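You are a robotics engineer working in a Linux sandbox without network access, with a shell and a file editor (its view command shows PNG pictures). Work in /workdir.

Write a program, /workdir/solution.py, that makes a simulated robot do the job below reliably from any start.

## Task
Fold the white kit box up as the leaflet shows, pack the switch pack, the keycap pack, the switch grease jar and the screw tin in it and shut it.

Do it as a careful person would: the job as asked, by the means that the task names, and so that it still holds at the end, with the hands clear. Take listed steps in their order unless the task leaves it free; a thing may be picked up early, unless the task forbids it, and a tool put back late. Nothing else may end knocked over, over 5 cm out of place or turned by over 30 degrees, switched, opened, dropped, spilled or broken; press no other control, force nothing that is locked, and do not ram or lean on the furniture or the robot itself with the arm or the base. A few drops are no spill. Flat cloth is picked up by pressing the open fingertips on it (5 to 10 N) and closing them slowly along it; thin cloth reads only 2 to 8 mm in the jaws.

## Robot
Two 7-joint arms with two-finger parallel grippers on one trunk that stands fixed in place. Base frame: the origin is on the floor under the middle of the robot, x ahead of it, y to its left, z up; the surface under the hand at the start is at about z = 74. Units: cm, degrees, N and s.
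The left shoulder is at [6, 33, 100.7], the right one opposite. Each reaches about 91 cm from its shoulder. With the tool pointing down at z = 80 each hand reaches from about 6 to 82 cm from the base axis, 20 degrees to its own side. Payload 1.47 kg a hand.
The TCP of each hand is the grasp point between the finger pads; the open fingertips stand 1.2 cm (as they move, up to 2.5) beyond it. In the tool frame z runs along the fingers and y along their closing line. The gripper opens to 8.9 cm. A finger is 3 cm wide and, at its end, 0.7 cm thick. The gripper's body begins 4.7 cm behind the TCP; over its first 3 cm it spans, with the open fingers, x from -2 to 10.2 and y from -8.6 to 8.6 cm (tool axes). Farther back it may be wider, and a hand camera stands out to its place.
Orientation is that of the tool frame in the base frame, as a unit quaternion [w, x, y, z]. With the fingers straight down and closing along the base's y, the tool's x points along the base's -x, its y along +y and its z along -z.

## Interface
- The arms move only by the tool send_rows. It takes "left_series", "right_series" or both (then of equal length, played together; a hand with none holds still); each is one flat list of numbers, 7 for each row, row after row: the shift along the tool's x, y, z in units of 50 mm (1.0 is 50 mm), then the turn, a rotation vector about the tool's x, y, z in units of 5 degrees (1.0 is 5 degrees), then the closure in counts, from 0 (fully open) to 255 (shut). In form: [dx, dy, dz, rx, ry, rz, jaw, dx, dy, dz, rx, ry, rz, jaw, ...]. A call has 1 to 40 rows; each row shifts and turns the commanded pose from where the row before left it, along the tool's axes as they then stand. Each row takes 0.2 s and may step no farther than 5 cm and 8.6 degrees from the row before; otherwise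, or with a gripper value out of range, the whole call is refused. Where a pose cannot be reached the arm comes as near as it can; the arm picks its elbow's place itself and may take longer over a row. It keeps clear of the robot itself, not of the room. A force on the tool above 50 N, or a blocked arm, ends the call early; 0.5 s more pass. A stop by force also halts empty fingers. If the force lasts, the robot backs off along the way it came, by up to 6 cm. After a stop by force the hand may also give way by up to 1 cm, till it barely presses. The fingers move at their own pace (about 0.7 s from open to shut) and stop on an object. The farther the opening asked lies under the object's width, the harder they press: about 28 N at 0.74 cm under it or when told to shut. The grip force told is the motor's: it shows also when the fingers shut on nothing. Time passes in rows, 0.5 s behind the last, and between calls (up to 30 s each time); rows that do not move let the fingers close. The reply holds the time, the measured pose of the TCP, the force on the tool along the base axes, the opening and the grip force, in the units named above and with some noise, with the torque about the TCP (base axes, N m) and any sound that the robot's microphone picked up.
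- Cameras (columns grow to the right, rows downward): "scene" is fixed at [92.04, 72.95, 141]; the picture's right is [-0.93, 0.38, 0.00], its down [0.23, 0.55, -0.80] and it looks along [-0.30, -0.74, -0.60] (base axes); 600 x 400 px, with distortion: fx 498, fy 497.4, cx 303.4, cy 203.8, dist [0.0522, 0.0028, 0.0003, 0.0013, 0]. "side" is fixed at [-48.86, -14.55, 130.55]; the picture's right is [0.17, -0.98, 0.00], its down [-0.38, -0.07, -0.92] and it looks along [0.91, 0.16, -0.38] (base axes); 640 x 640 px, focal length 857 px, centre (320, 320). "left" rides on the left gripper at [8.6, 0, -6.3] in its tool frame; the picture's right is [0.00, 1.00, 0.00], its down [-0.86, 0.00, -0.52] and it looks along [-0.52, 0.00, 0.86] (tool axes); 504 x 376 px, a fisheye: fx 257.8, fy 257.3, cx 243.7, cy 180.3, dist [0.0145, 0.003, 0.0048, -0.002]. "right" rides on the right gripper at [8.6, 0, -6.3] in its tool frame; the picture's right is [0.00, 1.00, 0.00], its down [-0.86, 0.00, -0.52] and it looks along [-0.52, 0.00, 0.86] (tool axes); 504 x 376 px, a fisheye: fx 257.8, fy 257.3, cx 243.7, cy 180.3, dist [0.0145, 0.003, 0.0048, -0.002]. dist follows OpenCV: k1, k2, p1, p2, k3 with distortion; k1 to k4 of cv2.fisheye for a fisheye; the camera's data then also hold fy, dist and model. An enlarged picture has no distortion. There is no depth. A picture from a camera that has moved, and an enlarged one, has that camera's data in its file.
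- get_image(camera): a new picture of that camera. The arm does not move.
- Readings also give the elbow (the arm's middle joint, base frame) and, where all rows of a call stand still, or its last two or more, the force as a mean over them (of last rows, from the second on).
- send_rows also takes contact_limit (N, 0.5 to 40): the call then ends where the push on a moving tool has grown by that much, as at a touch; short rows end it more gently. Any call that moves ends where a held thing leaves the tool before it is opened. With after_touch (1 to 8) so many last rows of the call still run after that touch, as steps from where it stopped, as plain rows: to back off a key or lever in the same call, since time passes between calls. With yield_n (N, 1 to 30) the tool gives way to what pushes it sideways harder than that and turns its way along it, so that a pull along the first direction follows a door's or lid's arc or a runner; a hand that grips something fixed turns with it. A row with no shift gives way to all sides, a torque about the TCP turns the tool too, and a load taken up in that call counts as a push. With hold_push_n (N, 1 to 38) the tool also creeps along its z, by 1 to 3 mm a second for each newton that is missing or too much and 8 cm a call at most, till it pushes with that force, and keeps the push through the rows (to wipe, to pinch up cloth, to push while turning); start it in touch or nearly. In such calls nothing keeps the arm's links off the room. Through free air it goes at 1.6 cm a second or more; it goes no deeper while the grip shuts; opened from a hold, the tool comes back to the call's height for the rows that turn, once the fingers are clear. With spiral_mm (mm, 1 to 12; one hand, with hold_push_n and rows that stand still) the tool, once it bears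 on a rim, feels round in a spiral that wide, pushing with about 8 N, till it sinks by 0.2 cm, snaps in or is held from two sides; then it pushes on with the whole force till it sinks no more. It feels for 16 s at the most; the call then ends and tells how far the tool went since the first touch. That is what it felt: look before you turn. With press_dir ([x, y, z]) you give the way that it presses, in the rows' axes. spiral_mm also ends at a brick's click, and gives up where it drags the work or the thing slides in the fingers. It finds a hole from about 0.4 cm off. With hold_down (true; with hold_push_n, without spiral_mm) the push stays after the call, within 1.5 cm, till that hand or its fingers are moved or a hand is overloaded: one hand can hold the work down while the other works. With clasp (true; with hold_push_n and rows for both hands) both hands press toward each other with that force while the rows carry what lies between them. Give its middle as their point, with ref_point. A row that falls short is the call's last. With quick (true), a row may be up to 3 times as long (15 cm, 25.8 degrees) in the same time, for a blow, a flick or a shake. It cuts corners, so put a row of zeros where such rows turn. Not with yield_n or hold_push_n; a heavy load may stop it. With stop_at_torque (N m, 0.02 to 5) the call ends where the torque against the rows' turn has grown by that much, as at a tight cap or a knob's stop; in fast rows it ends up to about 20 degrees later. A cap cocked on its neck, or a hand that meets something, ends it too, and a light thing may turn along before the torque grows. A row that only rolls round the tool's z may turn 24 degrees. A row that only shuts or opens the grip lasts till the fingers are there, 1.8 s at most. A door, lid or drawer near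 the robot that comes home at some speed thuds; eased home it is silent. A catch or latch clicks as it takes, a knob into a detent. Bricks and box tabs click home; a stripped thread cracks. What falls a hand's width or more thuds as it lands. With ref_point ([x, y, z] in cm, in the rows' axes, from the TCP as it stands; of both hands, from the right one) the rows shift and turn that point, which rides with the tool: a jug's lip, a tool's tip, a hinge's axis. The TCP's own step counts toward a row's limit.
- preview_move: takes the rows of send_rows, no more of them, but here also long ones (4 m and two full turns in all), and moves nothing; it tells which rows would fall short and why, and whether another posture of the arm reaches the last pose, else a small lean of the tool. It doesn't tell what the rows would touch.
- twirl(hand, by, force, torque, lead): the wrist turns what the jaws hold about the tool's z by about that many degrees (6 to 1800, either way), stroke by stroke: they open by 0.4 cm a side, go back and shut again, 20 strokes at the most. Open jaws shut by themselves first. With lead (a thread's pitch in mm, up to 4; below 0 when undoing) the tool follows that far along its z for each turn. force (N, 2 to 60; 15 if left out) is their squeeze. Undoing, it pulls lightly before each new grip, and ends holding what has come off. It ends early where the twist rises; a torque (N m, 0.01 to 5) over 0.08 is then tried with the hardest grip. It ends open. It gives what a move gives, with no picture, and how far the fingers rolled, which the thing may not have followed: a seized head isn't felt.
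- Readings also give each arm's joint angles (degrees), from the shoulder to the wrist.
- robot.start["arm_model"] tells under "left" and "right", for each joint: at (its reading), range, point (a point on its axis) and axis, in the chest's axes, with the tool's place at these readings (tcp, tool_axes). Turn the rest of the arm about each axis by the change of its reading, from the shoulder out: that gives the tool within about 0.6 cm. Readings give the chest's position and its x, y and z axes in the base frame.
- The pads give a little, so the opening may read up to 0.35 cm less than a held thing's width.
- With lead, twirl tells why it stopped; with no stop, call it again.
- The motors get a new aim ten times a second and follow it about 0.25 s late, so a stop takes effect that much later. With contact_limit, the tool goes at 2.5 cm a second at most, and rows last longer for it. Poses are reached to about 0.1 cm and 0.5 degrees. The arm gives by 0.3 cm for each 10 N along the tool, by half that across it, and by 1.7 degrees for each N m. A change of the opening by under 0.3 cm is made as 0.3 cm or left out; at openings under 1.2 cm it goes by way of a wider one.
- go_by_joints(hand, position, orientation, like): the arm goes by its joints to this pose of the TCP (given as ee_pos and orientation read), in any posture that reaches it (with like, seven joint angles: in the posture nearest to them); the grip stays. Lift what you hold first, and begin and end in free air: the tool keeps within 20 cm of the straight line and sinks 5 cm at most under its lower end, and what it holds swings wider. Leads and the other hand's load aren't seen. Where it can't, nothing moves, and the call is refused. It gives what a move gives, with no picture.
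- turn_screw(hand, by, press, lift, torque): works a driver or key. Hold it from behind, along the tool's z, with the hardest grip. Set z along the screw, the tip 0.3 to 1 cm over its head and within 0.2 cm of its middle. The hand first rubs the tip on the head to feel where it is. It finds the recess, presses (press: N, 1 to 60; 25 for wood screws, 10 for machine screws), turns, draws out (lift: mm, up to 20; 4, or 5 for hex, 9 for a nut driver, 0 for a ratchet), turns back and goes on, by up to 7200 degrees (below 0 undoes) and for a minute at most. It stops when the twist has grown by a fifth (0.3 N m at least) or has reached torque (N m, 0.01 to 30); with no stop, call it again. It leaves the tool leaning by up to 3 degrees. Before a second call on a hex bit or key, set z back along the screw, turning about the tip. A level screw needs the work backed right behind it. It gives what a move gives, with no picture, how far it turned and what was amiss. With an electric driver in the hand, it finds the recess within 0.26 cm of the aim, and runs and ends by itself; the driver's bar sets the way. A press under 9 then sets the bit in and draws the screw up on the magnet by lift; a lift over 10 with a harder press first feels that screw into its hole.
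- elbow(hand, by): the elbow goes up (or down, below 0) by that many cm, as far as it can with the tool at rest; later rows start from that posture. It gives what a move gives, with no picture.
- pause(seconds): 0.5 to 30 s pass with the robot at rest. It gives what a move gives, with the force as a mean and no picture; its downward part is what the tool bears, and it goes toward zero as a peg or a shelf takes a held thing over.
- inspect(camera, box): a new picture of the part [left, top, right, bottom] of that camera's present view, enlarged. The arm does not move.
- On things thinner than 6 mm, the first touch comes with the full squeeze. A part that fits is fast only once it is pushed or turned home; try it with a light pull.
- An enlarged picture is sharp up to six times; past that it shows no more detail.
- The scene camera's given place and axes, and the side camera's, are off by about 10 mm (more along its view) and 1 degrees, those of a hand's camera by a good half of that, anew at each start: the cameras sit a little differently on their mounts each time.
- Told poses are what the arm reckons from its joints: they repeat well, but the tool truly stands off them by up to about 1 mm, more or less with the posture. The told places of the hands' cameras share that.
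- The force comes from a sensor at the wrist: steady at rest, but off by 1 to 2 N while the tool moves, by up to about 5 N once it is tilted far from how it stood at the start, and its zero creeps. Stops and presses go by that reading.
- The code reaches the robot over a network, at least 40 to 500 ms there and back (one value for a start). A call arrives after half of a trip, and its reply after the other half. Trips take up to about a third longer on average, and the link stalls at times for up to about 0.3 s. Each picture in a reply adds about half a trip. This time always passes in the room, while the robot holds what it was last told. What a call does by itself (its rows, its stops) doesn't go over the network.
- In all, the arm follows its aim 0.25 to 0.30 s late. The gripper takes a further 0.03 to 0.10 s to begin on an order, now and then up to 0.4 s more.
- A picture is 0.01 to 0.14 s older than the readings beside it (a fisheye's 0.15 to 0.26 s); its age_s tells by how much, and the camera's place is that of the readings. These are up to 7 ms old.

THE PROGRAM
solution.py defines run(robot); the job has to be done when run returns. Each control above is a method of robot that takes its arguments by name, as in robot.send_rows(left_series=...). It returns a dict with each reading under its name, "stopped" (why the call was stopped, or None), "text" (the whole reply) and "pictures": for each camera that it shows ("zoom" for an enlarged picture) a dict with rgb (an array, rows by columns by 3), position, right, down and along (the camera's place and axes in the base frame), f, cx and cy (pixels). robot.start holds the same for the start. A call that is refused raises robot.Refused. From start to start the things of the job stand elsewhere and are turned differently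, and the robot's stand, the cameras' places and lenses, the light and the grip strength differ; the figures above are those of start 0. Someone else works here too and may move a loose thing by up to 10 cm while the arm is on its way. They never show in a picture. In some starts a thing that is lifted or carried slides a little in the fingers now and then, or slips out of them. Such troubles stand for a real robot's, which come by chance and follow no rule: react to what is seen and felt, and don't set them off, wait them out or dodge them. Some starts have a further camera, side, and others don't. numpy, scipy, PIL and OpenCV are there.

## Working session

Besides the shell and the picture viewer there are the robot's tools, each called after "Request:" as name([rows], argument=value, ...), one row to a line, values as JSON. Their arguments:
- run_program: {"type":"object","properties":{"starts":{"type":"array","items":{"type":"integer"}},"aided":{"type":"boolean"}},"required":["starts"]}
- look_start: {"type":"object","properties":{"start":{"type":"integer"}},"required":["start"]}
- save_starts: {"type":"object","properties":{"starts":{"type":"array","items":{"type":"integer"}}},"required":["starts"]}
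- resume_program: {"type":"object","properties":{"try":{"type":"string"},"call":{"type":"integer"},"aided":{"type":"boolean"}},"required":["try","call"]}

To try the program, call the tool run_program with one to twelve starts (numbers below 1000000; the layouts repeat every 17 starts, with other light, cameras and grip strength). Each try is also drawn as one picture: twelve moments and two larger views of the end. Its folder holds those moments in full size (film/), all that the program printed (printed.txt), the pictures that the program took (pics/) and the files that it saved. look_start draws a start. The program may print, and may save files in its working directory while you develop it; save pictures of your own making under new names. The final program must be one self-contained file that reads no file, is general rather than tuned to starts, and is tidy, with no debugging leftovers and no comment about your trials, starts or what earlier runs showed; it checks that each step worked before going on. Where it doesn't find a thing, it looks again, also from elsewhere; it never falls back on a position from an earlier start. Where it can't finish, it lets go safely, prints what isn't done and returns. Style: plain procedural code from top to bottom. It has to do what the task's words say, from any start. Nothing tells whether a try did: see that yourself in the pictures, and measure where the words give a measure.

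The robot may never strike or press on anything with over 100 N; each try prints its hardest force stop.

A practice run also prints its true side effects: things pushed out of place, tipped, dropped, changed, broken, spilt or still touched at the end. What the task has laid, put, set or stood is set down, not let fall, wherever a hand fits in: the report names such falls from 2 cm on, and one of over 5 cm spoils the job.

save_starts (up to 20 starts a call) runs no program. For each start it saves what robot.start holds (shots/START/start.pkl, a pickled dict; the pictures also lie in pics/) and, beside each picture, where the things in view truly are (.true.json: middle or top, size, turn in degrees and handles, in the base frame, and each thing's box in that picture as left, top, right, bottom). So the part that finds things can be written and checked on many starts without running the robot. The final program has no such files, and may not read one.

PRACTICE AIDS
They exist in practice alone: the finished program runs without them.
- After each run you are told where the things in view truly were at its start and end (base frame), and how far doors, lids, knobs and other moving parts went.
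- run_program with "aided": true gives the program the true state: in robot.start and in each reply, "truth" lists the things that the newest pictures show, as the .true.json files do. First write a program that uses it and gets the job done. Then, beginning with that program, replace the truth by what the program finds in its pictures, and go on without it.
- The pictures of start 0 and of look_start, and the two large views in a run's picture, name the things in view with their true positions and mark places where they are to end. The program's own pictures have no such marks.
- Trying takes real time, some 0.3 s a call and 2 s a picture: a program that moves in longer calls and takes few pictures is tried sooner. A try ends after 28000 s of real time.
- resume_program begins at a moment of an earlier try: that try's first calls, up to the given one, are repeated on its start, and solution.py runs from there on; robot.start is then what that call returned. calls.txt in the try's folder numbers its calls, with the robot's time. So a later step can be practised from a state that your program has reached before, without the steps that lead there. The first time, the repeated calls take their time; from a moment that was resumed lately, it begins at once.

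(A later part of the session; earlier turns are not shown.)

```bash
cd /workdir; cat src/4_fold.py
```

```text
# ---------------------------------------------------------------------------------- folding

SIDE = np.array([10.15, 0, CARD / 2])
WING = np.array([9.71, 17.7, CARD / 2])
BACK = np.array([0, 6.15, CARD / 2])


def panel(hinge, out, length, half, moment, most, rest, slack):
    """A panel: the middle of its hinge, the way it points, its length and half the width of its free edge,
    the moment (N cm) that bends it, how far it is bent, the angle at which it is to rest and how much less will do."""
    return SimpleNamespace(**locals())


MIRROR = np.array([-1, 1, 1])
PANELS = {"right side": panel(SIDE, U, 4.85, 5, 16, 142, 72, 8),
          "left side": panel(SIDE * MIRROR, -U, 4.85, 5, 16, 142, 72, 8),
          "right wing": panel(WING, U, 3.69, 1.7, 14, 162, 83, 2),
          "left wing": panel(WING * MIRROR, -U, 3.69, 1.7, 14, 160, 83, 2),
          "flap": panel(np.array([0, 22.27, CARD / 2]), V, 3.93, 7, 24, 130, 70, 6)}


def free_edge(name, degrees):
    """Points along a panel's free edge, when it is folded up by degrees."""
    part = PANELS[name]
    length = part.length + (0.3 if "wing" in name else 0)
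    along = np.linspace(-part.half, part.half, 15)[:, None] * np.cross(part.out, UP)
    return part.hinge + length * spoke(part.out, degrees) + along


def blade(hand, part, out, up, load=(0, 0, 0)):
    """The pose with the inner edge of the shut fingertips at out and up from the foot of a panel's hinge."""
    point = (*(part.hinge + part.out * out)[:2], up)
    return loaded(hand, pose(point, -UP, part.out, (-FINGER, 0, TIP)), load)


def prise(hand, part, extra):
    """Presses the fingers against a flat panel's edge and lifts it by friction; tells whether it came."""
    out, length = part.out, part.length
    lift = part.moment / length
    push = 5.5 + 1.4 * lift + extra

    def at():
        point = tip(hand, (-FINGER, 0, TIP))
        return (point - part.hinge) @ out, point[2]

    travel(hand, blade(hand, part, length + 0.45, 0.9), 19)
    if not touch(hand, 0.9, 3):
        return False
    move(hand, [blade(hand, part, length + 0.45, at()[1] - 0.03, 3 * UP)] * 2)
    floor = at()[1]
    move(hand, [blade(hand, part, length - 0.05, floor, 3 * out + 3 * UP)]
         + [blade(hand, part, length - 0.1, floor, push * out + 3 * UP)] * 2, step=0.2)
    edge, radius = at()[0], length - 0.1
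    move(hand, [blade(hand, part, edge + radius * (cos(a) - 1) + 0.1 * sin(a),
                      floor + radius * sin(a) + 0.1 * (1 - cos(a)),
                      push * spoke(out, a) + lift * min(1, a / 15) * spoke(out, a - 90))
                for a in (0, 2, 4, 6, 8, 10, 13, *range(16, 53, 4))], step=0.5)
    came = force(hand) @ spoke(out, 52) > 3
    move(hand, [blade(hand, part, edge - length * (1 - cos(52)) + 1.1, length * sin(52) - 0.3),
                blade(hand, part, edge + 0.7, length * sin(22))], step=1)
    return came


def overbend(hand, part):
    """Sweeps a panel that already stands off the table far over, and lets it spring back."""
    out, length, most = part.out, part.length, part.most
    drop = length * sin(22) - 0.4
    lowest = length * sin(62) - drop

    def over(a):
        radius = min(length - 0.9, lowest + (a - 90) / 40)
        return blade(hand, part, radius * cos(a) + 0.15 * sin(a), 0.15 + radius * sin(a) - 0.15 * cos(a),
                     spoke(out, a - 90) * part.moment / radius)

    move(hand, [blade(hand, part, length + 0.9, 0.4)], step=1.5)
    move(hand, [blade(hand, part, length * cos(a) + 0.15 * sin(a), length * sin(a) - drop,
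                      out * 1.6 * part.moment / length) for a in range(22, 63, 5)]
         + [over(a) for a in span(90, most, 5)] + [over(most)], step=0.6)
    move(hand, [over(a) for a in span(most, 95, 10)] + [blade(hand, part, length * cos(75) + 1, lowest)], step=1.5)


def crease(hand, name, tries):
    """Folds a panel up; tells whether it rests at its angle."""
    part = PANELS[name]
    jaws(hand, 0)
    if name not in S.outline:
        travel(hand, blade(hand, part, part.length + 0.9, 7), 19)
    if name not in S.outline or prise(hand, part, tries):
        S.outline.pop(name, None)
        overbend(hand, part)
    position, axes = S.aim[hand]
    move(hand, [(np.r_[position[:2], TABLE_Z + 10], axes), blade(hand, part, tries % 2 * 2, 12)])
    S.angle[name] = fold_angle(photograph(hand), lambda a: free_edge(name, a), range(121))
    if S.angle[name] > 55:
        part.most = min(172, part.most + 1.6 * (part.rest - S.angle[name]))
    elif S.angle[name] > 15:
        S.outline.pop(name, None)
    return S.angle[name] >= part.rest - part.slack


def fold_ear(hand, name, tries, first=0, most=134, least=55):
    """Sweeps an ear inward from first to most degrees; tells whether it rests at more than least."""
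    side, end = name.split()[0] + " side", 1 if "back" in name else -1
    part = PANELS[side]
    out, hinge = part.out, part.hinge + 5.83 * end * V
    camera = U if hand == "right" else -U
    along = in_reach(hand, hinge + 3.5 * out + 5 * end * V + UP, leaning(out, 0 if first else 8), camera)

    def push(a, clear=0.0):
        ear, face = end * V * cos(a) - out * sin(a), out * cos(a) + end * V * sin(a)
        corner = out * np.interp(a, [65, 90, 115], [1.2, 0, -1.4]) + end * V
        return pose(hinge + 4 * ear + (CARD / 2 + clear) * face + corner + (1.2 if first else 0.7) * UP, along, camera)

    def top_edge(a):
        flat = hinge + 4.63 * out + np.linspace(1, 3.4, 15)[:, None] * end * V
        return swung(swung(flat, hinge, end * V, a), part.hinge, out, S.angle[side])

    most += 2 * tries
    travel(hand, push(first, 2.2))
    move(hand, [push(a) for a in span(first, most, 7)] + [push(most)] * 2, step=0.8)
    move(hand, [push(a) for a in span(most, 65, 10)], step=1.5)
    shift(hand, 11 * UP, step=3)
    picture = photograph(hand)
    S.angle[side] = fold_angle(picture, lambda a: free_edge(side, a), range(55, 100)) or S.angle[side]
    return fold_angle(picture, top_edge, range(0, 121, 2)) > least


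def press_ear(hand, name, tries):
    """Bends a back ear so far over that it stays square to its side; tells whether it does."""
    if not fold_ear(hand, name, tries, 60, 170, 80):
        return False
    S.outline[name] = border([(10, 5.68), (6.8, 5.68)], WALL - 0.25, [1 if hand == "right" else -1], True, 0.25)
    return True


def roll_front_wall():
    """Rolls the front strip up over the ears and down inside, ending in a pinch; tells whether the strip came."""
    root = np.array([-2, -6.16, CARD / 2])

    def finger(point, lean, aside, short=0.0, width=0.0, load=(0, 0, 0)):
        at = (0, width / 2 + aside, tip_length(width) - short)
        return loaded("left", (*pose(point, leaning(-V, lean), -U, at), width), load)

    def on_strip(wall, inner, distance):
        top = inner - np.interp(inner - wall, [0, 20, 65, 180], [0, 10, 13, 90])
        return (root + 4.78 * spoke(-V, wall) + 0.69 * spoke(-V, top) + distance * spoke(-V, inner)
                + CARD / 2 * spoke(-V, inner - 90))

    def lean(a):
        return np.interp(a, [100, 140, 170, 200], [17, -8, -8, 0])

    def at_edge(a, length, load=(0, 0, 0)):
        return finger(root + length * spoke(-V, a) + CARD / 2 * spoke(-V, a - 90), lean(a), 0.65,
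                      np.interp(a, [5, 30], [0.45, 0.8]), load=load)

    travel("left", at_edge(0, 10.9))
    move("left", [at_edge(0, 9.6)], step=0.15, contact_limit=2.5)
    length = 10.05 - (S.aim["left"][0] - at_edge(0, 10.05)[0]) @ turn(UP, S.box[2]) @ V
    poses = [at_edge(a, np.interp(a, [15, 50], [length, 10.05]),
                     np.interp(a, [15, 35], [4.5, 2]) * spoke(-V, a) + 2.5 * min(1, a / 10) * spoke(-V, a - 90))
             for a in (0, 0, 2, 4, 7, 10, 13, 16, *range(20, 51, 5))]
    for a in range(65, 181, 5):
        load = (np.interp(a, [60, 100, 130], [2.5, 1.5, 0]) * spoke(-V, a - 90)
                + np.interp(a, [60, 100, 120, 180], [1, 5, 8, 6.5]) * UP)
        poses.append(finger(on_strip(min(80, a - 19), a, np.interp(a, [60, 80], [3.8, 3.6])), lean(a),
                            np.interp(a, [100, 180], [0.6, 0.3]), np.interp(a, [100, 180], [0.2, 0]), load=load))
    move("left", poses + poses[-1:] * 2, step=1)
    if force("left")[2] < 2.5:
        return False
    move("left", [finger(on_strip(80, 180, 3.6 - 0.3 * width / 4.6), lean(180), 0.3, 0, width, 6.5 * UP)
                  for width in [*np.linspace(0.9, 4.6, 9), 4.6, 4.6]], step=1)
    for angles in (range(185, 201, 5), range(205, 216, 5), range(220, 241, 5), range(245, 261, 5)):
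        poses = []
        for a in angles:
            wall, aside = np.interp(a, [195, 225], [80, 90]), np.interp(a, [180, 200], [0.3, 0])
            point = on_strip(wall, a, 3.6)
            outside = root[1] - 4.78 * cos(wall) - np.interp(a, [190, 205], [0.55, 0.15])
            poses.append(finger(point, lean(a), aside, 0, min(4.6, point[1] - outside - aside),
                                np.interp(a, [180, 230, 260], [6.5, 4, 0]) * UP))
        move("left", poses, step=1)
    move("left", [finger(np.array([-2, -5.82, 1.4]), 0, 0)] * 4)
    return True


def lock_front_wall():
    """Rocks the pinched wall till it has closed up, then pushes its tabs home; tells whether both clicked."""
    height = tip("left")[2]

    def pinch(rock, newtons):
        goal = pose((-2, -6.31, height), leaning(U, rock), -U, (0, -opening("left") / 2, TIP))
        return loaded("left", goal, newtons * UP)

    S.give["left"] = give("left")
    move("left", [pinch(0, 0)] * 2)
    for rock in (8, -8) * 7:
        if opening("left") > 1:
            move("left", [pinch(rock, -2)] * 2, degrees=4)
    move("left", [pinch(0, 0)] * 2)
    for newtons in (15, 28, 36, 42, 46, 50):
        if S.clicks < 2 and 0.8 < opening("left") < 1.1 and force("left")[2] < 43:
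            move("left", [pinch(0, newtons)] * 3)
    move("left", [pinch(0, 0)] * 2)
    return S.clicks >= 2


def fold_front_wall(hand, name, tries):
    """Tells whether the double wall stands with both tabs in their slots."""
    S.clicks = 0
    locked = roll_front_wall() and (lock_front_wall() or lock_front_wall())
    withdraw(hand)
    jaws(hand, 0)
    if locked:
        S.outline["front"] = border([(0, -6.31), (10.35, -6.31), (10.35, 5.9)], WALL)
        S.outline["rim"] = border([(10.2, -5.8), (10.2, 5.4)], WALL - 0.1, cut=True)
        S.angle["right side"] = S.angle["left side"] = 89
    return locked


def flap_edge(wall, lid):
    """Points along the flap's free edge, with the back wall and the lid at these angles to the table."""
    return swung(swung(free_edge("flap", S.angle["flap"]), BACK + 4.83 * V, V, lid - wall), BACK, V, wall)


def raise_lid(hand, name, tries):
    """Creases the back wall by swinging the lid up by its right wing; tells whether it rests half open."""
    wing = S.angle["right wing"]
    tilt = turn(V, 90 - wing)

    def grip(angle, back=0.0):
        lid = turn(U, angle + np.interp(angle, [46, 95], [0, -20]))
        along = lid @ tilt @ leaning(V, 28)
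        point = BACK + 4.75 * spoke(V, angle) + lid @ ((9.71, 6.32, 0) + 1.35 * spoke(U, wing))
        return pose(point - along * back, along, lid @ tilt @ V)

    start = S.angle.get(name, 0)
    jaws(hand, 3)
    travel(hand, grip(start, 5))
    move(hand, [grip(start)], step=1.5)
    jaws(hand, 0)
    move(hand, [grip(a) for a in [*span(start, 95, 4), 95, 95, *span(91, 46, 4), 46]], step=1.2, holding=True)
    jaws(hand, 3)
    position, axes = S.aim[hand]
    move(hand, [(position - 6 * axes[:, 2], axes)])
    jaws(hand, 0)
    picture = look(hand, np.array([14, 6, 20]), U)
    S.angle[name] = S.angle["lid"] = fold_angle(picture, lambda a: flap_edge(a, a), range(71))
    return S.angle[name] > 25


def on_base(side):
    """The hold on the base's right (side 1) or left (side -1) half: spot, fingers' direction, camera, newtons."""
    return np.array([4.5 * side, 0, CARD]), leaning((side, 0.4 * side, 0), 15), side * U, 28


def on_lid(u, v, newtons):
    return np.array([u, v, CARD]), leaning(-V, 35), -U, newtons


def set_out():
    """Finds the blank and the place at the table's edge where it is to be folded."""
    S.tint = {hand: tint(S.robot.start["pictures"][hand]) for hand in S.aim}
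    S.outline, S.angle = blank_outline(), {}
    S.lookout = {"right": (np.array([20, 19, 17]), (1, 0.5, 0))}
    jaws("right", 0)
    survey_table(discover_box())
    S.work = work_place()


def fold_right_side():
    home = S.aim["left"]
    while_held(on_base(-1), (crease, "right", "right side"))
    travel("left", home)
    bring_box()


def fold_left_side_and_ears():
    calibrate_left()
    while_held(on_base(1), (crease, "left", "left side"), (fold_ear, "left", "left front ear"),
               (fold_ear, "left", "left back ear"))
    while_held(on_base(-1), (fold_ear, "right", "right back ear"))


def fold_front():
    bring_box()
    while_held((np.array([0, 4, CARD]), leaning(V, 30), V, 30), (fold_ear, "left", "right front ear"),
               (fold_front_wall, "left", "front wall"))


def press_left_ear():
    while_held(on_base(1), (press_ear, "left", "left back ear"))


def fold_wings_and_flap():
    while_held(on_lid(-3, 17.5, 30), (crease, "right", "right wing"))
    while_held(on_lid(5, 17.5, 30), (crease, "right", "left wing"))
    while_held(on_lid(0, 15.5, 34), (crease, "right", "flap"))


def fold_back_wall():
    while_held(on_base(-1), (press_ear, "right", "right back ear"), (raise_lid, "right", "back wall"))
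```

```bash
cd /workdir; cat src/2_vision.py src/3_track.py
```

```text
# ---------------------------------------------------------------------------------- seeing

BROWN = 0.1


def tint(picture):
    """A camera's colour cast: the colour of the brightest parts of its picture, which are white card."""
    rgb = cv2.blur(picture["rgb"], (5, 5)).reshape(-1, 3)
    return np.median(rgb[rgb.min(axis=1) >= np.percentile(rgb.min(axis=1), 93)], axis=0)


def photograph(hand):
    move(hand, [S.aim[hand]])
    picture = S.robot.get_image(camera=hand)["pictures"][hand]
    return dict(picture, hand=hand, rgb=np.float32(picture["rgb"] * (200 / S.tint[hand])))


def eye(picture):
    """Where a hand's camera truly stood, and its axes."""
    axes = np.column_stack([picture["right"], picture["down"], picture["along"]])
    mount = S.mount[picture["hand"]]
    return picture["position"] + axes @ mount[:3], axes @ Rotation.from_rotvec(mount[3:], degrees=True).as_matrix()


def colours(picture, points):
    """What a picture shows at an array of points in the base frame; black outside it."""
    position, axes = eye(picture)
    x, y, z = np.moveaxis((points - position) @ axes, -1, 0)
    off_axis = np.hypot(x, y) + 1e-9
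    angle = np.minimum(np.arctan2(off_axis, z), 1.4)
    scale = angle * np.polyval([*picture["dist"][::-1], 1], angle ** 2) / off_axis
    columns, rows = picture["cx"] + picture["f"] * x * scale, picture["cy"] + picture["fy"] * y * scale
    return cv2.remap(picture["rgb"], columns.astype("f4"), rows.astype("f4"), cv2.INTER_LINEAR)


def green(rgb):
    """Which of these colours are the table's."""
    return rgb[..., 1] > 1.15 * rgb[..., 0] + 4


def brown(rgb):
    """How much these colours are like the card's cut edge."""
    return (rgb[..., 0] - rgb[..., 2]) / (rgb.mean(axis=-1) + 20)


def grid(middle, radius, cell):
    """A square of points on the table; rows go along y and columns along x."""
    x, y = np.meshgrid(*2 * [np.arange(-radius, radius + cell / 2, cell)])
    return np.dstack([middle[0] + x, middle[1] + y, np.full(x.shape, TABLE_Z)])


def border(corners, height, sides=(1, -1), cut=False, step=0.7):
    """Points (u, v, height, outward normal, cut) along an edge of the box's right half, or its mirror image.

    A cut edge shows as a brown line; any other as the place where card ends and table begins.
    """
    rows = []
    for first, last in zip(np.array(corners), np.array(corners[1:])):
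        du, dv = last - first
        for part in span(0, 1, step / np.hypot(du, dv))[1:-1]:
            rows.append([*(first + (last - first) * part), height, *unit([dv, -du, 0]), cut])
    return np.vstack([np.array(rows) * (side, 1, 1, side, 1, 1, 1) for side in sides])


def blank_outline():
    """The edges of the flat blank, by the part that they belong to."""
    side = [(10.5, -11.87), (13.85, -11.87), (14.78, -9.8), (14.78, -6), (15, -6),
            (15, 5.9), (14.78, 5.9), (14.78, 9.4), (13.75, 11.36), (12.5, 11.36)]
    wing = [(11.43, 12.35), (12.45, 13.55), (13.72, 15.85), (13.72, 20), (10, 21.47)]
    return {"front": border([(9.6, -16.3), (9.9, -11.9)], CARD),
            "right side": border(side, CARD, [1]), "left side": border(side, CARD, [-1]),
            "right wing": border(wing, CARD, [1]), "left wing": border(wing, CARD, [-1]),
            "flap": border([(9.2, 22.3), (8.1, 26.2), (0, 26.2)], CARD)}


def search_box(picture, radius, yaws):
    """The place near the last known one where the box's outline best matches the picture."""
    outline = np.vstack(list(S.outline.values()))
    cells = grid(S.box, radius + 30, 0.5)
    lines = cv2.dilate(np.float32(brown(cv2.blur(picture["rgb"], (3, 3))) > BROWN), np.ones((5, 5)))
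    layers = []
    for height, cut in np.unique(outline[:, [2, 6]], axis=0):
        shown = (colours(dict(picture, rgb=lines), cells + UP * height) if cut
                 else green(colours(picture, cells)) | green(colours(picture, cells + UP * height)))
        layers.append((np.float32(shown), outline[(outline[:, 2] == height) & (outline[:, 6] == cut)], cut))
    found = []
    for yaw in yaws:
        score = 0
        for shown, edge, cut in layers:
            kernel = np.zeros((121, 121), "f4")
            for weight, out in ((1, 0 if cut else 0.8), (-1, -0.8)):
                spots = np.rint((edge[:, :3] + out * edge[:, 3:6]) @ turn(UP, yaw).T * 2).astype(int) + 60
                np.add.at(kernel, (spots[:, 1], spots[:, 0]), weight)
            score = score + cv2.matchTemplate(shown, kernel, cv2.TM_CCORR)
        _, best, _, (column, row) = cv2.minMaxLoc(cv2.GaussianBlur(score, (3, 3), 0))
        found.append((best, *cells[row + 60, column + 60, :2], yaw))
    return np.array(max(found)[1:])


def sightings(picture, reach):
    """Rays (camera axes) to the edges that show within reach of the outline, with its points and normals."""
    outline = np.vstack(list(S.outline.values()))
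    points, normals, cut = outline[:, :3], outline[:, 3:6], outline[:, 6] > 0
    position, axes = eye(picture)
    points[~cut & (np.sum((local(position, S.box) - points) * normals, axis=1) > 0), 2] = 0
    offsets = np.arange(-reach - 0.48, reach + 0.5, 0.04)
    lines = placed(points[:, None] + offsets[:, None] * normals[:, None], S.box)
    rgb, index = colours(picture, lines), np.arange(len(points))
    signal = np.where(cut[:, None], brown(gaussian_filter1d(rgb, 2.5, axis=1)),
                      gaussian_filter1d(rgb[..., 1] - rgb[..., 0], 3, axis=1, order=1))
    step = np.argmax(signal[:, 12:-12], axis=1) + 12
    inside, outside = rgb[index, step - 11], rgb[index, step + 11]
    good = np.where(cut, (signal[index, step] > np.maximum(BROWN, 0.06 + brown(inside))) & (inside[:, 0] > 45),
                    green(outside) & ~green(inside) & (inside[:, 0] > outside[:, 0]))
    return ((lines[index, step] - position) @ axes)[good], points[good], normals[good]


def misses(picture, rays, points, normals):
    """How far the sightings lie outside the outline."""
    position, axes = eye(picture)
    rays = rays @ axes.T
    hits = position + rays * ((TABLE_Z + points[:, 2] - position[2]) / rays[:, 2])[:, None]
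    return np.sum((local(hits, S.box) - points) * normals, axis=1)


def fit_box(pictures, hand=None):
    """Fits the box's place, and the mount of that hand's camera, to pictures.

    Returns for each picture how many sightings bear the fit out, across the box and along it.
    """
    def errors(values):
        S.box = values[:3]
        if hand:
            S.mount[hand] = values[3:]
        return np.concatenate([(values[:3] - before) * 0.05, values[3:] * 0.05]
                              + [misses(picture, *sights) for picture, sights in zip(pictures, seen)])

    before = S.box
    for reach in (1.6, 1.6, 0.9, 0.5, 0.4) if hand else (0.9, 0.5, 0.4):
        seen = [sightings(picture, reach) for picture in pictures]
        guess = np.r_[S.box, S.mount[hand] if hand else []]
        errors(least_squares(errors, guess, loss="cauchy", f_scale=reach / 4).x)
    return np.array([np.sum(sights[2][abs(misses(picture, *sights)) < 0.15, :2] ** 2, axis=0)
                     for picture, sights in zip(pictures, seen)])


def fold_angle(picture, edge_at, angles):
    """The angle at which a panel's brown cut edge, with the points edge_at(angle), shows; 0 if at none."""
    rgb = colours(picture, placed([edge_at(angle) for angle in angles], S.box))
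    shown = gaussian_filter1d(np.median(cv2.dilate(brown(rgb), np.ones((3, 1))), axis=1), 1.5)
    return angles[shown.argmax()] if shown.max() > BROWN else 0


def survey_table(pictures):
    """Finds the table's frame (from its front right corner), its depth and the spots that things take up."""
    cells = grid(S.box, 60, 0.5)
    spots = local(cells, S.box)
    blank = np.zeros(cells.shape[:2], "u1")
    corners = (placed(np.vstack(list(S.outline.values()))[:, :3], S.box) - cells[0, 0])[:, :2] * 2
    cv2.fillConvexPoly(blank, cv2.convexHull(np.rint(corners).astype("i4")), 1)
    blank = cv2.dilate(blank, np.ones((5, 5)))
    bare = np.any([green(colours(picture, cells)) for picture in pictures], axis=0)
    bare = cv2.morphologyEx(np.uint8(bare & (np.linalg.norm(spots, axis=2) < 60)), cv2.MORPH_OPEN, np.ones((3, 3)))
    patches = cv2.connectedComponents(bare | blank)[1]
    top = (bare > 0) & (patches == patches[120, 120])
    yaw = S.box[2] + (cv2.minAreaRect(spots[top][:, :2].astype("f4"))[2] + 45) % 90 - 45
    u, v, _ = local(cells[top], (0, 0, yaw)).T
    S.table = np.r_[placed((u.max(), v.min(), 0), (0, 0, yaw))[:2], yaw]
    S.depth = v.max() - v.min()
    taken = cv2.morphologyEx(1 - (bare | blank), cv2.MORPH_OPEN, np.ones((4, 4))) > 0
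    taken = local(cells[taken], S.table)
    S.taken = taken[(taken[:, 0] < -2) & (taken[:, 1] > 1.5) & (taken[:, 1] < S.depth - 2), :2]


def work_place():
    """Where the blank is best folded: its front strip over the table's edge, clear of things, in reach."""
    crowd = cKDTree(S.taken)
    swept = np.vstack([*(edge[::4, :3] for edge in blank_outline().values()),
                       [(-18, 0, 0), (-17, 18, 0), (-25, 18, 0), (-25, 21, 0), (-19, 24, 0)]])
    borne = np.array([(16.5, 15, 0), (16.5, 20, 0), (-17, -2, 0), (0, 38.2, 0), (-10, -8, 0), (6, -7, 0)])
    u, v = (values.ravel() for values in np.meshgrid(np.arange(-32, -12, 0.5), np.arange(4, 16, 0.5)))
    middles = np.column_stack([u, v, 0 * u])[:, None]
    found = []
    for yaw in range(-46, 47, 2):
        axes = turn(UP, yaw).T
        spots = middles + borne @ axes
        off = np.maximum(0, np.max([spots[..., 0], -spots[..., 1], spots[..., 1] - S.depth], axis=0))
        strip = np.maximum(0, (middles + np.array([-2, -13, 0]) @ axes)[:, 0, 1])
        gaps = crowd.query((middles + swept @ axes)[..., :2], distance_upper_bound=2)[0]
        cost = 30 * (off.sum(axis=1) + strip) + 10 * np.maximum(0, 2 - gaps).sum(axis=1)
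        for hand, best, wrist in (("left", (-6, -55, 0), (-2, -26, 0)), ("right", (42, -12, 0), (17, 5, 0))):
            ways = (middles + np.array([best, wrist]) @ axes - local(shoulder(hand), S.table))[..., :2]
            misfit, room = np.linalg.norm(ways, axis=2).T
            cost += misfit + 4 * np.maximum(0, 24 - room)
        found.append((cost.min(), *placed(middles[cost.argmin(), 0], S.table)[:2], S.table[2] + yaw))
    return np.array(min(found)[1:])


# ---------------------------------------------------------------------------------- keeping track of the box

def other(hand):
    return "left" if hand == "right" else "right"


def hover(hand, point, camera, where=None):
    """Brings a hand over a point, upright as far as its reach allows."""
    goal = pose(point, in_reach(hand, point, -UP, np.array(camera), where), np.array(camera), where=where)
    if np.linalg.norm(goal[0] - S.aim[hand][0]) > 1:
        travel(hand, goal, point[2] + TIP)


def look(hand, point, camera, where=None):
    hover(hand, point, camera, where)
    return photograph(hand)


def calibrate(hand, *views):
    """Finds how a hand's camera sits on its mount; returns the pictures, or nothing if they don't agree."""
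    pictures = [look(hand, *view) for view in (*views, S.lookout[hand])]
    support = fit_box(pictures, hand)
    return pictures if min(support[:-1].min(), support[-1].sum()) > 8 else []


def discover_box():
    """Finds the flat blank with the right hand's camera, which is calibrated on it; returns the pictures."""
    middle = np.r_[(S.aim["left"][0] + S.aim["right"][0])[:2] / 2, 0]
    position, axes = S.aim["right"]
    for offset in ((0, 0, 0), (12, 0, 0), (0, -15, 0), (12, 0, 8)):
        if any(offset):
            travel("right", (position + offset, axes))
        pictures = [photograph("right")]
        fits = []
        for quarter in range(0, 360, 90):
            S.box, S.mount["right"] = middle, np.zeros(6)
            S.box = search_box(pictures[0], 35, range(quarter - 180, quarter - 90, 3))
            fits.append((fit_box(pictures, "right").sum(), S.box, S.mount["right"]))
        support, S.box, S.mount["right"] = max(fits, key=lambda fit: fit[0])
        views = support > 60 and calibrate("right", ((-1, 4, 19), -U), ((0, 9, 19), V), ((7, 6, 17), U))
        if views:
            return pictures + views
    raise Stuck("the box was not found")


def calibrate_left():
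    """Calibrates the left hand's camera on the box and gives that hand its lookout."""
    for _ in range(3):
        before = S.box
        S.lookout["left"] = (np.array([-14, -4, 17]), (-1, -1, 0))
        if calibrate("left", ((-2, 14, 17), V), ((-7, 8, 17), -U), ((-2, 6, 17), -V)):
            return
        del S.lookout["left"]
        S.box, S.mount["left"] = before, np.zeros(6)
        find_box()
    raise Stuck("the left hand's pictures of the box do not agree")


def find_box():
    """Looks from the hands' lookouts where the box is now, and searches for it if it has been moved."""
    last = S.box
    for rise in (0, 6, 12):
        pictures = [look(hand, point + UP * rise, camera, last) for hand, (point, camera) in S.lookout.items()]
        for picture in [None] + pictures:
            S.box = last
            if picture:
                S.box = search_box(picture, 12 + rise, last[2] + np.arange(-30, 31, 3))
            support = fit_box(pictures)
            if support.sum(axis=0).min() > 8 and support.sum(axis=1).min() > 5:
                return
        S.box = last
    raise Stuck("the box was lost from sight")


def in_place(hand):
    """Whether a hand's camera shows the box where it was last found."""
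    expected = S.box
    still = fit_box([photograph(hand)]).sum() > 5 and apart(S.box, expected) < 1.2
    S.box = expected
    return still


def hold(hand, spot, along, camera, newtons, at=(0, 0, TIP)):
    """Pins the box down at a spot, and checks with the other hand's camera that it is still in place."""
    for _ in range(4):
        find_box()
        hover(other(hand), *S.lookout[other(hand)])
        jaws(hand, 0)
        travel(hand, pose((*spot[:2], 8), in_reach(hand, spot + 2 * UP, along, camera), camera, at))
        if touch(hand, 7.7 - spot[2]) and tip(hand, at)[2] < spot[2] + 1.5:
            bear_down(hand, newtons)
            if in_place(other(hand)):
                return
        lift_off(hand, 8)
    raise Stuck("the box could not be held down")


def let_go(hand):
    """Takes the working hand out of the way, then ends this hand's hold."""
    hover(other(hand), *S.lookout[other(hand)])
    lift_off(hand)


def withdraw(hand):
    """Lets go of what the jaws pinch and takes the hand up, out of the box."""
    if opening(hand) > 0.1:
        jaws(hand, min(OPEN, opening(hand) + 2))
    lift_off(hand, max(1, 12 - tip(hand)[2]))


def while_held(grip, *jobs):
    """Does jobs (function, hand, panel, ...) with the box held down; after a failure the hold is renewed."""
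    held = False
    for job, hand, name, *settings in jobs:
        for tries in range(4):
            if not held:
                hold(other(hand), *grip)
            try:
                held = job(hand, name, tries, *settings)
            except Stuck as trouble:
                held = False
                print(f"At the {name}: {trouble}.")
                withdraw(hand)
            if held:
                break
            let_go(other(hand))
        else:
            raise Stuck(f"the {name} did not stay as it was folded")
    let_go(other(hand))


def bring_box():
    """Slides the box by its right side to the work place, unless it is there."""
    def grip(out, up, where):
        return pose(SIDE + out * U + up * UP, -UP, V, where=where)

    for _ in range(4):
        find_box()
        if apart(S.box, S.work) < 2:
            return
        jaws("right", 4)
        travel("right", grip(0.8, 7, S.box))
        if not move("right", [grip(0.8, 2.4, S.box)], step=0.5, contact_limit=4):
            jaws("right", 0)
            if 0.12 < opening("right") < 0.7:
                move("right", [grip(0, 2.4, S.work)] * 2, step=0.8, degrees=2, holding=True)
                position, axes = measured("right")
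                yaw = np.degrees(np.arctan2(-axes[0, 0], axes[1, 0]))
                S.box = np.r_[(position - grip(0, 2.4, (0, 0, yaw))[0])[:2], yaw]
        jaws("right", 4.5)
        shift("right", 8 * UP, step=2)
        hover("right", *S.lookout["right"])
        jaws("right", 0)
    raise Stuck("the box could not be brought to the table's edge")
```

```bash
cd /workdir; cat src/5_pack.py src/6_shut.py src/7_run.py; cat dev/trace.py dev/build.sh dev/lg.sh dev/resume.sh dev/ed.py dev/v.py
```

```text
# ---------------------------------------------------------------------------------- packing

def red(rgb):
    return rgb[..., 0] > 1.4 * rgb[..., 1] + 8


def yellow(rgb):
    return (np.minimum(rgb[..., 0], rgb[..., 1]) > 1.35 * rgb[..., 2] + 12) & ~red(rgb)


def white(rgb):
    return (rgb.min(axis=-1) > 100) & ~(green(rgb) | red(rgb) | yellow(rgb))


def thing(size, colour, seen, spot, camera, lengthwise=False):
    """A thing to pack: its length, width and height, the colour that it is known by and the size of that patch,
    its spot in the box, the way the hand's camera points there and whether the jaws span its length."""
    return SimpleNamespace(**locals(), round=size[0] == size[1])


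THINGS = {"switch pack": thing((6.6, 3.6, 1.9), red, (6.5, 3.5), (-5.4, 0.2), V),
          "keycap pack": thing((6.2, 4.2, 1.6), yellow, (6.2, 4.2), (-0.7, 0.9), -U, True),
          "switch grease jar": thing((3.2, 3.2, 2.0), white, (2.75, 2.75), (5, -1.9), V),
          "screw tin": thing((3.8, 3.8, 1.7), white, (3.7, 3.7), (5.2, 2.3), V)}
GRIP_LOW = 0.5              # the fingertips grip a thing this far over its foot
CARRY = WALL + 1.2          # a thing's foot is carried at this height


def on_table(points, margin):
    u, v, _ = np.moveaxis(local(points, S.table), -1, 0)
    return (u < -margin) & (v > margin) & (v < S.depth - margin)


def spot_thing(picture, name):
    """Where a picture shows a thing, as (x, y, yaw of its length); None if it doesn't."""
    item, position = THINGS[name], eye(picture)[0]
    cells = grid(position, 34, 0.1)
    mask = np.uint8(item.colour(colours(picture, cells + UP * item.size[2])))
    found = []
    for contour in cv2.findContours(cv2.morphologyEx(mask, cv2.MORPH_CLOSE, np.ones((3, 3))),
                                    cv2.RETR_LIST, cv2.CHAIN_APPROX_SIMPLE)[0]:
        shape = np.float32(0.1 * cv2.convexHull(contour)[:, 0] + cells[0, 0, :2] - position[:2])
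        area = cv2.contourArea(shape)
        if area > 4 and not item.round:
            # A pack's sides show too: its footprint is what the patch covers at its top's height and on the table.
            foot = shape * np.float32(1 + item.size[2] / (position[2] - TABLE_Z - item.size[2]))
            area, shape = cv2.intersectConvexConvex(shape, foot)
        if area > 4:
            middle, sides, yaw = cv2.minAreaRect(shape)
            misfit = np.abs(np.sort(sides)[::-1] - item.seen).sum()
            if misfit < 0.9 and (area < 0.86 * np.prod(sides)) == item.round:
                found.append((misfit, *(position[:2] + middle), yaw + 90 * (sides[1] > sides[0])))
    found = [place for _, *place in sorted(found) if on_table(place, 0)]
    return np.array(found[0]) if found else None


def find_thing(name):
    """Scans the table beside the box for a thing; returns its place and the picture that shows it."""
    for camera in (V, V - U, V + U):
        for u in (-45, -60, -30):
            picture = look("left", np.array([u, 15, 17]), camera, S.table)
            place = spot_thing(picture, name)
            if place is not None:
                return place, picture
    raise Stuck(f"the {name} was not found")


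def clutter(pictures, around):
    """A square of points round a place, and how far each is from anything on the table and from anything big."""
    cells = grid(around, 40, 0.25)
    rgb = np.array([colours(picture, cells) for picture in pictures])
    taken = ~green(rgb).any(axis=0) & on_table(cells, 1)
    low = cv2.morphologyEx(np.uint8(taken), cv2.MORPH_OPEN, np.ones((5, 5)))
    tall = cv2.morphologyEx(np.uint8(taken & (rgb[..., 0] > 55).any(axis=0)), cv2.MORPH_OPEN, np.ones((25, 25)))
    return cells, *(0.25 * cv2.distanceTransform(1 - mask, cv2.DIST_L2, 5) for mask in (low, tall))


def gripping(where, camera, lean, width, lift=0.0, back=0.0):
    """The pose with the jaws this wide round a thing at where, raised by lift and drawn back along the fingers."""
    aside = FINGER * sin(lean)
    return pose((0, 0, GRIP_LOW + (FINGER - aside) * sin(lean) + lift), leaning(-camera, lean), camera,
                (-aside, 0, tip_length(width) + back), where)


def choose_grip(name, place, pictures):
    """How a thing is best gripped: the camera's direction in its frame, the hand's lean, its width in the jaws,
    and whether it can go straight into the box like that."""
    item = THINGS[name]
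    cells, low, tall = clutter(pictures, place)
    ahead = unit((placed((0, 0, 0), place) - shoulder("left")) * (1, 1, 0)) @ turn(UP, place[2])
    now = S.aim["left"][1][:, 1] @ turn(UP, place[2])

    def least(gaps, xs, ys, camera):
        spots = [x * camera + y * np.cross(UP, camera) for x in xs for y in ys]
        columns, rows, _ = np.rint((placed(spots, place) - cells[0, 0]) * 4).astype(int).T
        return gaps[rows, columns].min()

    found = []
    for angle in range(0, 360, 10):
        camera = turn(UP, angle) @ U
        skew = 0 if item.round else abs((angle + 45) % 90 - 45)
        lengthwise = abs(sin(angle)) > 0.7
        width = item.size[0 if lengthwise else 1]
        leans = [lean for lean in (0, *range(10, 56, 5)) if reaches("left", gripping(place, camera, lean, width))
                 and reaches("left", gripping(place, camera, lean, width, CARRY))]
        if leans and skew <= (10 if lengthwise else 20) and camera @ ahead > cos(155):
            direct = leans[0] == 0 and skew == 0 and (item.round or lengthwise == item.lengthwise)
            finger = width / 2 + 1.5
            cost = (4 * (not direct) + skew / 5 + leans[0] / 10 - camera @ ahead - np.cross(camera, UP) @ now
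                    + 8 * max(0, 0.9 - least(low, (-1.3, 0, 1.3), (-finger, finger), camera))
                    + 3 * max(0, 2 - least(tall, (-4, 0, 4), (-5, 5), camera))
                    + 3 * max(0, 2 - least(tall, (7, 10), (0,), camera)) * (leans[0] < 20))
            found.append((cost, angle, leans[0], width + 3 * sin(skew), direct))
    if not found:
        raise Stuck(f"the {name} is out of reach")
    _, angle, lean, width, direct = min(found)
    return SimpleNamespace(camera=turn(UP, angle) @ U, lean=lean, width=width, direct=direct)


def take(name):
    """Picks a thing up; returns its grip and the pictures of its surroundings, or None if it was missed."""
    place, overview = find_thing(name)
    pictures = [overview]
    for _ in range(4):
        grip = choose_grip(name, place, pictures)
        wide = min(OPEN, grip.width + 2)
        over = gripping(place, grip.camera, grip.lean, wide, back=9)
        if len(pictures) > 1 and distance(S.aim["left"], over) < 4:
            break
        jaws("left", wide)
        travel("left", over, 16)
        pictures = [overview, photograph("left")]
        place = spot_thing(pictures[1], name)
        if place is None:
            return None
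    else:
        return None
    move("left", [(*gripping(place, grip.camera, grip.lean, wide, back=back), wide) for back in (9, 4.5, 4.5)])
    if not move("left", [gripping(place, grip.camera, grip.lean, wide)], step=0.4, contact_limit=4):
        jaws("left", 0)
        if grip.width - 1.8 < opening("left") < grip.width + 0.8:
            grip.width = opening("left")
            if not shift("left", CARRY * UP, step=1.5, holding=True):
                return grip, pictures
        jaws("left", wide)
    move("left", [over])
    return None


def carry(goal):
    """Takes what the left hand holds across to a pose; tells whether it is still in the jaws."""
    if move("left", route("left", S.aim["left"], goal), holding=True) == "out of reach":
        raise Stuck("a thing could not be carried to its place")
    return opening("left") > 1


def set_down(grip, where, camera, floor):
    """Lowers what the left hand holds till it stands at where, and lets it go; tells whether it did."""
    if not carry(gripping(where, camera, grip.lean, grip.width, CARRY)):
        return False
    goal = gripping(where, camera, grip.lean, grip.width, floor)
    touch("left", CARRY - floor, holding=True)
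    if opening("left") > 1 and measured("left")[0][2] > goal[0][2] + 2:
        shift("left", 2 * UP)
        return False
    stood = opening("left") > 1
    jaws("left", grip.width + 1)
    shift("left", 11 * UP, step=2)
    return stood


def free_spot(pictures):
    """A clear place on the table that the left hand reaches upright, and the way from its shoulder to it."""
    cells, low, tall = clutter(pictures, S.aim["left"][0])
    ways = (cells - shoulder("left"))[..., :2]
    cost = (np.maximum(0, 9 - low) + np.maximum(0, 13 - tall) + 100 * ~on_table(cells, 6)
            + 2 * np.maximum(0, abs(np.linalg.norm(ways, axis=2) - 55) - 12)
            + 0.02 * np.linalg.norm(cells - S.aim["left"][0], axis=2))
    best = np.unravel_index(cost.argmin(), cost.shape)
    return np.r_[cells[best][:2], np.degrees(np.arctan2(*ways[best][::-1]))]


def stow(name, grip):
    """Sets the thing in the jaws down at its spot in the box; tells whether it did."""
    def at(u, v):
        return np.r_[placed((u, v, 0), S.box)[:2], S.box[2]]

    item = THINGS[name]
    for tries in range(3):
        if not carry(gripping(at(-15, -2), item.camera, 0, grip.width, CARRY)):
            return False
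        if tries or not in_place("right"):
            find_box()
            travel("left", gripping(at(*item.spot), item.camera, 0, grip.width, CARRY))
        if set_down(grip, at(*item.spot), item.camera, CARD):
            return True
    raise Stuck(f"the {name} did not go down into the box")


def pack(name):
    """Puts a thing into the box, by way of a free spot on the table if it can't be gripped right where it lies."""
    for _ in range(7):
        taken = take(name)
        if taken:
            grip, pictures = taken
            if not grip.direct:
                set_down(grip, free_spot(pictures), U, 0)
            elif stow(name, grip):
                return
    raise Stuck(f"the {name} could not be packed")


def pack_things():
    S.lookout["left"] = (np.array([0, -2, 17]), V)
    for name in THINGS:
        find_box()
        pack(name)
    find_box()


# ---------------------------------------------------------------------------------- shutting

def ridge(wall, lid):
    """The fold between lid and flap, with the back wall and the lid at these angles to the table."""
    return BACK + 4.5 * U + 4.83 * spoke(V, wall) + 11.29 * spoke(V, lid)


def behind_lid(wall, lid, lean, width, back=3.0):
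    """The pose with the jaws astride the ridge and the rear finger on the lid, that far back from it."""
    along = leaning(V, lean)
    way = along if lid < 90 - lean else -spoke(V, lid)
    point = ridge(wall, lid) + CARD / 2 * spoke(V, lid - 90) + back * way
    return (*pose(point, along, U, (0, -width / 2, tip_length(width))), width)


def astride(wall, lid, flap):
    """The same, with the front finger holding the flap bent to an angle."""
    _, across, up = -3 * spoke(V, lid) - 2.6 * spoke(V, lid + flap) + CARD / 2 * (
        spoke(V, lid - 90) - spoke(V, lid + flap - 90))
    return behind_lid(wall, lid, -np.degrees(np.arctan2(up, across)), np.hypot(across, up))


def swing_lid_shut():
    """Swings the lid over, steers its flap in behind the front wall and presses it down."""
    first = S.angle["back wall"] - 3, S.angle["lid"] - 3
    jaws("right", OPEN)
    position, axes, _ = behind_lid(*first, 25, OPEN, 1.5)
    travel("right", (position + turn(UP, S.box[2]) @ V * 1.5, axes), 19)
    swing = [(a, a, 25, 1.5) for a in span(first[0], 61, 4)] + [
        (66, 68, 24, 1.7), (73, 77, 22, 1.9), (81, 87, 20, 2.2), (87, 96, 20, 2.5), (90, 105, 20, 2.8),
        (90, 115, 20, 3), (90, 125, 20, 3), (90, 135, 20, 3), (90, 135, 20, 3)]
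    swing = [(wall, max(lid, min(wall + first[1] - first[0], 135)), *rest) for wall, lid, *rest in swing]
    tuck = ((90, 135, 72), (90, 135, 72), (88, 140, 78), (86, 145, 83), (84, 149, 87), (82, 153, 90),
            (82, 153, 90), (80, 157, 93), (79, 160, 95), (79, 163, 95), (79, 163, 95))
    for poses in ([behind_lid(wall, lid, lean, OPEN, back) for wall, lid, lean, back in swing],
                  [behind_lid(90, 135, 20, width) for width in span(OPEN, 4.8, 0.6)],
                  [astride(*angles) for angles in tuck],
                  [behind_lid(82, 165, -15, 4.2), behind_lid(84, 167, 0, 4.5), behind_lid(86, 170, 10, 4.5)]):
        move("right", poses, step=1, degrees=4)
    move("right", [behind_lid(88, a, 10, 4.5) for a in range(172, 186, 2)], step=0.4, contact_limit=10)
    lift_off("right", 8)


def is_shut():
    """Whether the back wall stands up and the lid lies so low that the sides' cut edges show beside it."""
    picture = look("left", np.zeros(3) + 17 * UP, V)
    along = np.linspace(-1, 1, 15)[:, None]
    rims = [fold_angle(picture, lambda u: (side * u, -2.7, WALL) + 2.7 * along * V, span(9.4, 11.2, 0.05))
            for side in (1, -1)]
    return all(rims) and green(colours(picture, placed((0, 7.6, WALL) + 8 * along * U, S.box))).mean() > 0.8


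def shut_lid():
    for _ in range(3):
        hold("left", np.array([-7, -5.75, WALL]), leaning((-0.6, -1, 0), 30), -V, 18, (-FINGER, 0, TIP))
        swing_lid_shut()
        let_go("left")
        if is_shut():
            return
        S.angle["lid"] = fold_angle(look("right", np.array([16, 6, 24]), U),
                                    lambda a: flap_edge(S.angle["back wall"], a), range(20, 140))
        if not S.angle["lid"]:
            break
    raise Stuck("the lid did not stay shut")


# ---------------------------------------------------------------------------------- the job

def stand_down():
    """Sets down whatever a hand carries, lets go of the box and raises both hands."""
    for hand in S.aim:
        try:
            if S.width[hand] == 0 and opening(hand) > 1.5:
                touch(hand, tip(hand)[2] - GRIP_LOW, holding=True)
            withdraw(hand)
        except (Stuck, S.robot.Refused) as trouble:
            print(f"The {hand} hand could not be taken clear: {trouble}.")


def run(robot):
    steps = [(set_out, "find the blank"),
             (fold_right_side, "fold the right side"),
             (fold_left_side_and_ears, "fold the left side and the ears"),
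             (fold_front, "roll and lock the front wall"),
             (press_left_ear, "square the left back ear"),
             (fold_wings_and_flap, "fold the lid's wings and flap"),
             (fold_back_wall, "fold the back wall"),
             (pack_things, "pack the four things"),
             (shut_lid, "shut the lid")]
    wake(robot)
    for number, (step, _) in enumerate(steps):
        try:
            step()
        except (Stuck, robot.Refused) as trouble:
            print(f"Stopped: {trouble}. Not done: {'; '.join(words for _, words in steps[number:])}.")
            stand_down()
            return
    print("The box is folded, packed and shut.")


# ---- dev tracing
import time as _time, traceback as _tb, json as _json, pickle as _pickle
_log=open('log.txt','w'); _T={}; _D=[0]; _t0=_time.time(); _N=dict(calls=0,pics=0)
np.set_printoptions(precision=2,suppress=True,linewidth=200)
def say(*a): print('  '*_D[0]+' '.join(str(x) for x in a),file=_log); _log.flush()
def _short(n): return ''.join(w[0] for w in n[14:].split())
def _angles(): return ' '.join(f"{_short(n)}={t['now']:.0f}" for n,t in _T.items() if 'now' in t and abs(t['now'])>.5)
def _boxerr():
    b=_T.get('white kit box')
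    if not b: return ''
    d=local([*b['centre'][:2],74],S.box); return f"err({d[0]:.2f},{d[1]:.2f},{(b['yaw']-S.box[2]+180)%360-180:.1f})"
class _Robot:
    def __init__(s,r): s.r=r; s.start=r.start; s.Refused=r.Refused; s.note(r.start)
    def note(s,r):
        for t in r.get('truth') or []: _T[t['name']]=t
    def __getattr__(s,n):
        def f(**k):
            r=getattr(s.r,n)(**k); s.note(r); _N['calls']+=1
            if n=='get_image':
                _N['pics']+=1; _pickle.dump(dict(box=S.box,mount=S.mount,truth=dict(_T),outline=getattr(S,'outline',None),angle=getattr(S,'angle',None),tint=S.tint),open(f"p{_N['calls']:03d}.pkl",'wb'))
            ex=[l for l in r['text'].split('\n') if l and not l.startswith(('time_s','left_','right_','chest','left joints','right joints','stops so far')) and 'as much as was asked' not in l and 'hardest press of' not in l] if n!='get_image' else []
            if ex: say('>>',_N['calls'],[e[:260] for e in ex])
            if n=='send_rows' and _V:
                h='left' if 'left_series' in k else 'right'; S.reply=r
                say('.',_N['calls'],h[0],len(k[h+'_series'])//7,'tip',tip(h),'F',force(h),'w',opening(h),_angles() if _V>1 else '')
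            return r
        return f
_V=0
def _trace(name,verbose=None):
    f=globals()[name]
    def g(*a,**k):
        global _V
        v=_V
        if verbose is not None: _V=verbose
        tag=name+' '+' '.join(str(x) for x in a if isinstance(x,(str,int)))
        if verbose is not None: say('{',tag,'call',_N['calls'],'t',S.reply['time_s'])
        _D[0]+=1
        try: r=f(*a,**k)
        finally: _D[0]-=1; _V=v
        if name=='fit_box': say('fit',_N['calls'],r.round().astype(int).tolist(),S.box,_boxerr())
        elif name=='fold_angle': say('angle',_N['calls'],r,'|',_angles())
        elif name=='bear_down': say('bear',a[0],'tip',tip(a[0]),'F',force(a[0]),'q',S.reply[a[0]+'_joint angles'])
        else: say('}',tag,'->',r if isinstance(r,(bool,np.bool_,str,np.ndarray)) else '','call',_N['calls'],'t',S.reply['time_s'],_angles() if verbose is not None else '')
        return r
    globals()[name]=g
for _n in ('fit_box','fold_angle','bear_down','work_place','search_box'): _trace(_n)
for _n,_v in TRACE.items(): _trace(_n,_v)
def run(robot):
    import base64
    r=_Robot(robot); first=0
    try:
        if 'STATE' in globals():
            d=_pickle.loads(base64.b64decode(STATE)); first=d.pop('step'); _T.update(d.pop('truth')); vars(S).update(d); S.robot,S.reply=r,robot.start; _N['calls']=S.__dict__.pop('calls')
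        else: wake(r)
        for k,name in list(enumerate(STEPS))[first:]:
            if k>first:
                S.reply=r.pause(seconds=.5)
                _pickle.dump(dict({a:b for a,b in vars(S).items() if a not in('robot','reply')},step=k,truth=_T,calls=_N['calls']),open(f'state{k}.pkl','wb'))
            say('=== STEP',k,name,'call',_N['calls'],'t',S.reply['time_s'])
            exec(name+'()' if name.isidentifier() else name,globals())
    except Exception: say(_tb.format_exc()[-700:])
    say('END',_N,'t',S.reply['time_s'],'real',round(_time.time()-_t0),_angles())
#!/bin/bash
# usage: build.sh [extra.py]  -> solution.py with tracing
cd /workdir; cat src/[0-9]_*.py $1 dev/trace.py > solution.py; python3 -c "import ast;ast.parse(open('solution.py').read())"; python3 -m pyflakes solution.py 2>/dev/null | head
#!/bin/bash
# lg.sh run from to
awk -v a="$2" -v b="$3" '/^=== STEP/{k=$3} k>=a && k<=b' /workdir/runs/$1/log.txt | grep -v "search_box\|^{ \|^  { \|\^\^\|~~" | cut -c1-${4:-170}
#!/bin/bash
# usage: resume.sh extra.py rundir step
cd /workdir; python3 - "$@" <<'P'
import sys,base64,pickle,glob
f=glob.glob(f'runs/{sys.argv[2]}/state{sys.argv[3]}.pkl')[0]; b=open(f,'rb').read()
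open('/tmp/extra.py','w').write(open(sys.argv[1]).read()+f'\nSTATE={base64.b64encode(b)!r}\n'); print('resume',f,'call',pickle.loads(b)['calls'])
P
dev/build.sh /tmp/extra.py
def sub(f,a,b,n=1):
    f='/workdir/src/'+[x for x in __import__('os').listdir('/workdir/src') if x.startswith(str(f))][0]
    s=open(f).read(); assert s.count(a)>=1,(f,a); open(f,'w').write(s.replace(a,b) if n==0 else s.replace(a,b,n))
def swap(f,a,b,new):
    f='/workdir/src/'+[x for x in __import__('os').listdir('/workdir/src') if x.startswith(str(f))][0]
    s=open(f).read(); i=s.index(a); j=s.index(b,i+1) if b else len(s); open(f,'w').write(s[:i]+new+s[j:])
import sys,json,glob,pickle,time; sys.path.insert(0,'/workdir/dev')
for f in sorted(glob.glob('/workdir/src/[0-9]_*.py')): exec(open(f).read())
np.set_printoptions(precision=2,suppress=True,linewidth=200)
def develop(p,h,first=None): return dict(p,hand=h,rgb=np.float32(p['rgb']*(200/tint(first or p))))
def load(f):
    import os
    p=json.load(open(f[:-4]+'.json')); p['rgb']=cv2.imread(f)[...,::-1].copy(); h=f.split('_')[-1][:-4]; g=f'{os.path.dirname(f)}/000_{h}.png'
    if getattr(S,'tint',None): return dict(p,hand=h,rgb=np.float32(p['rgb']*(200/S.tint[h])))
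    return develop(p,h,dict(rgb=cv2.imread(g)[...,::-1].copy()))
def reset():
    S.mount={'left':np.zeros(6),'right':np.zeros(6)}; S.outline=blank_outline(); S.box=np.zeros(3)
def draw(p):
    im=cv2.resize(np.uint8(p['rgb'][...,::-1].clip(0,255)),None,fx=1.5,fy=1.5)
    rays,pts,ns=sightings(p,.4); m=misses(p,rays,pts,ns)
    def px(d):
        r=np.hypot(d[:,0],d[:,1]); a=np.arctan2(r,d[:,2]); s=a*np.polyval([*p['dist'][::-1],1],a*a)/r
        return (np.c_[p['cx']+p['f']*d[:,0]*s,p['cy']+p['fy']*d[:,1]*s]+.5)*1.5
    o=np.vstack(list(S.outline.values())); pos,ax=eye(p)
    for q in px((placed(o[:,:3],S.box)-pos)@ax): cv2.circle(im,tuple(int(x) for x in q),1,(255,0,0),-1)
    for q,e in zip(px(rays),m): cv2.circle(im,tuple(int(x) for x in q),2,(0,255,0) if abs(e)<.15 else (0,0,255),-1)
    return im
def sheet(ims,cols=2):
    ims=ims+[ims[0]*0]*(-len(ims)%cols); cv2.imwrite('/workdir/dev/m.png',np.vstack([np.hstack(ims[k:k+cols]) for k in range(0,len(ims),cols)]))
def calls(run):
    run=glob.glob(f'/workdir/runs/{run}')[0]; return [int(f[-7:-4]) for f in sorted(glob.glob(run+'/p[0-9]*.pkl'))]
def state(run,n):
    ns=calls(run); run=glob.glob(f'/workdir/runs/{run}')[0]; d=pickle.load(open(f'{run}/p{n:03d}.pkl','rb')); S.box,S.mount,S.outline,S.angle=d['box'],d['mount'],d['outline'],d['angle']; S.truth=d['truth']; S.tint=d.get('tint')
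    fs=sorted((f for f in glob.glob(run+'/pics/*.png') if '/000_' not in f),key=lambda f:int(f.split('/')[-1].split('_')[0]))
    return load(fs[ns.index(n)-len(ns)])
def label(im,t): cv2.putText(im,str(t),(5,20),0,.7,(0,0,255),2); return im
def raw(p,k=1): return cv2.resize(np.uint8(p['rgb'][...,::-1].clip(0,255)),None,fx=k,fy=k)
```

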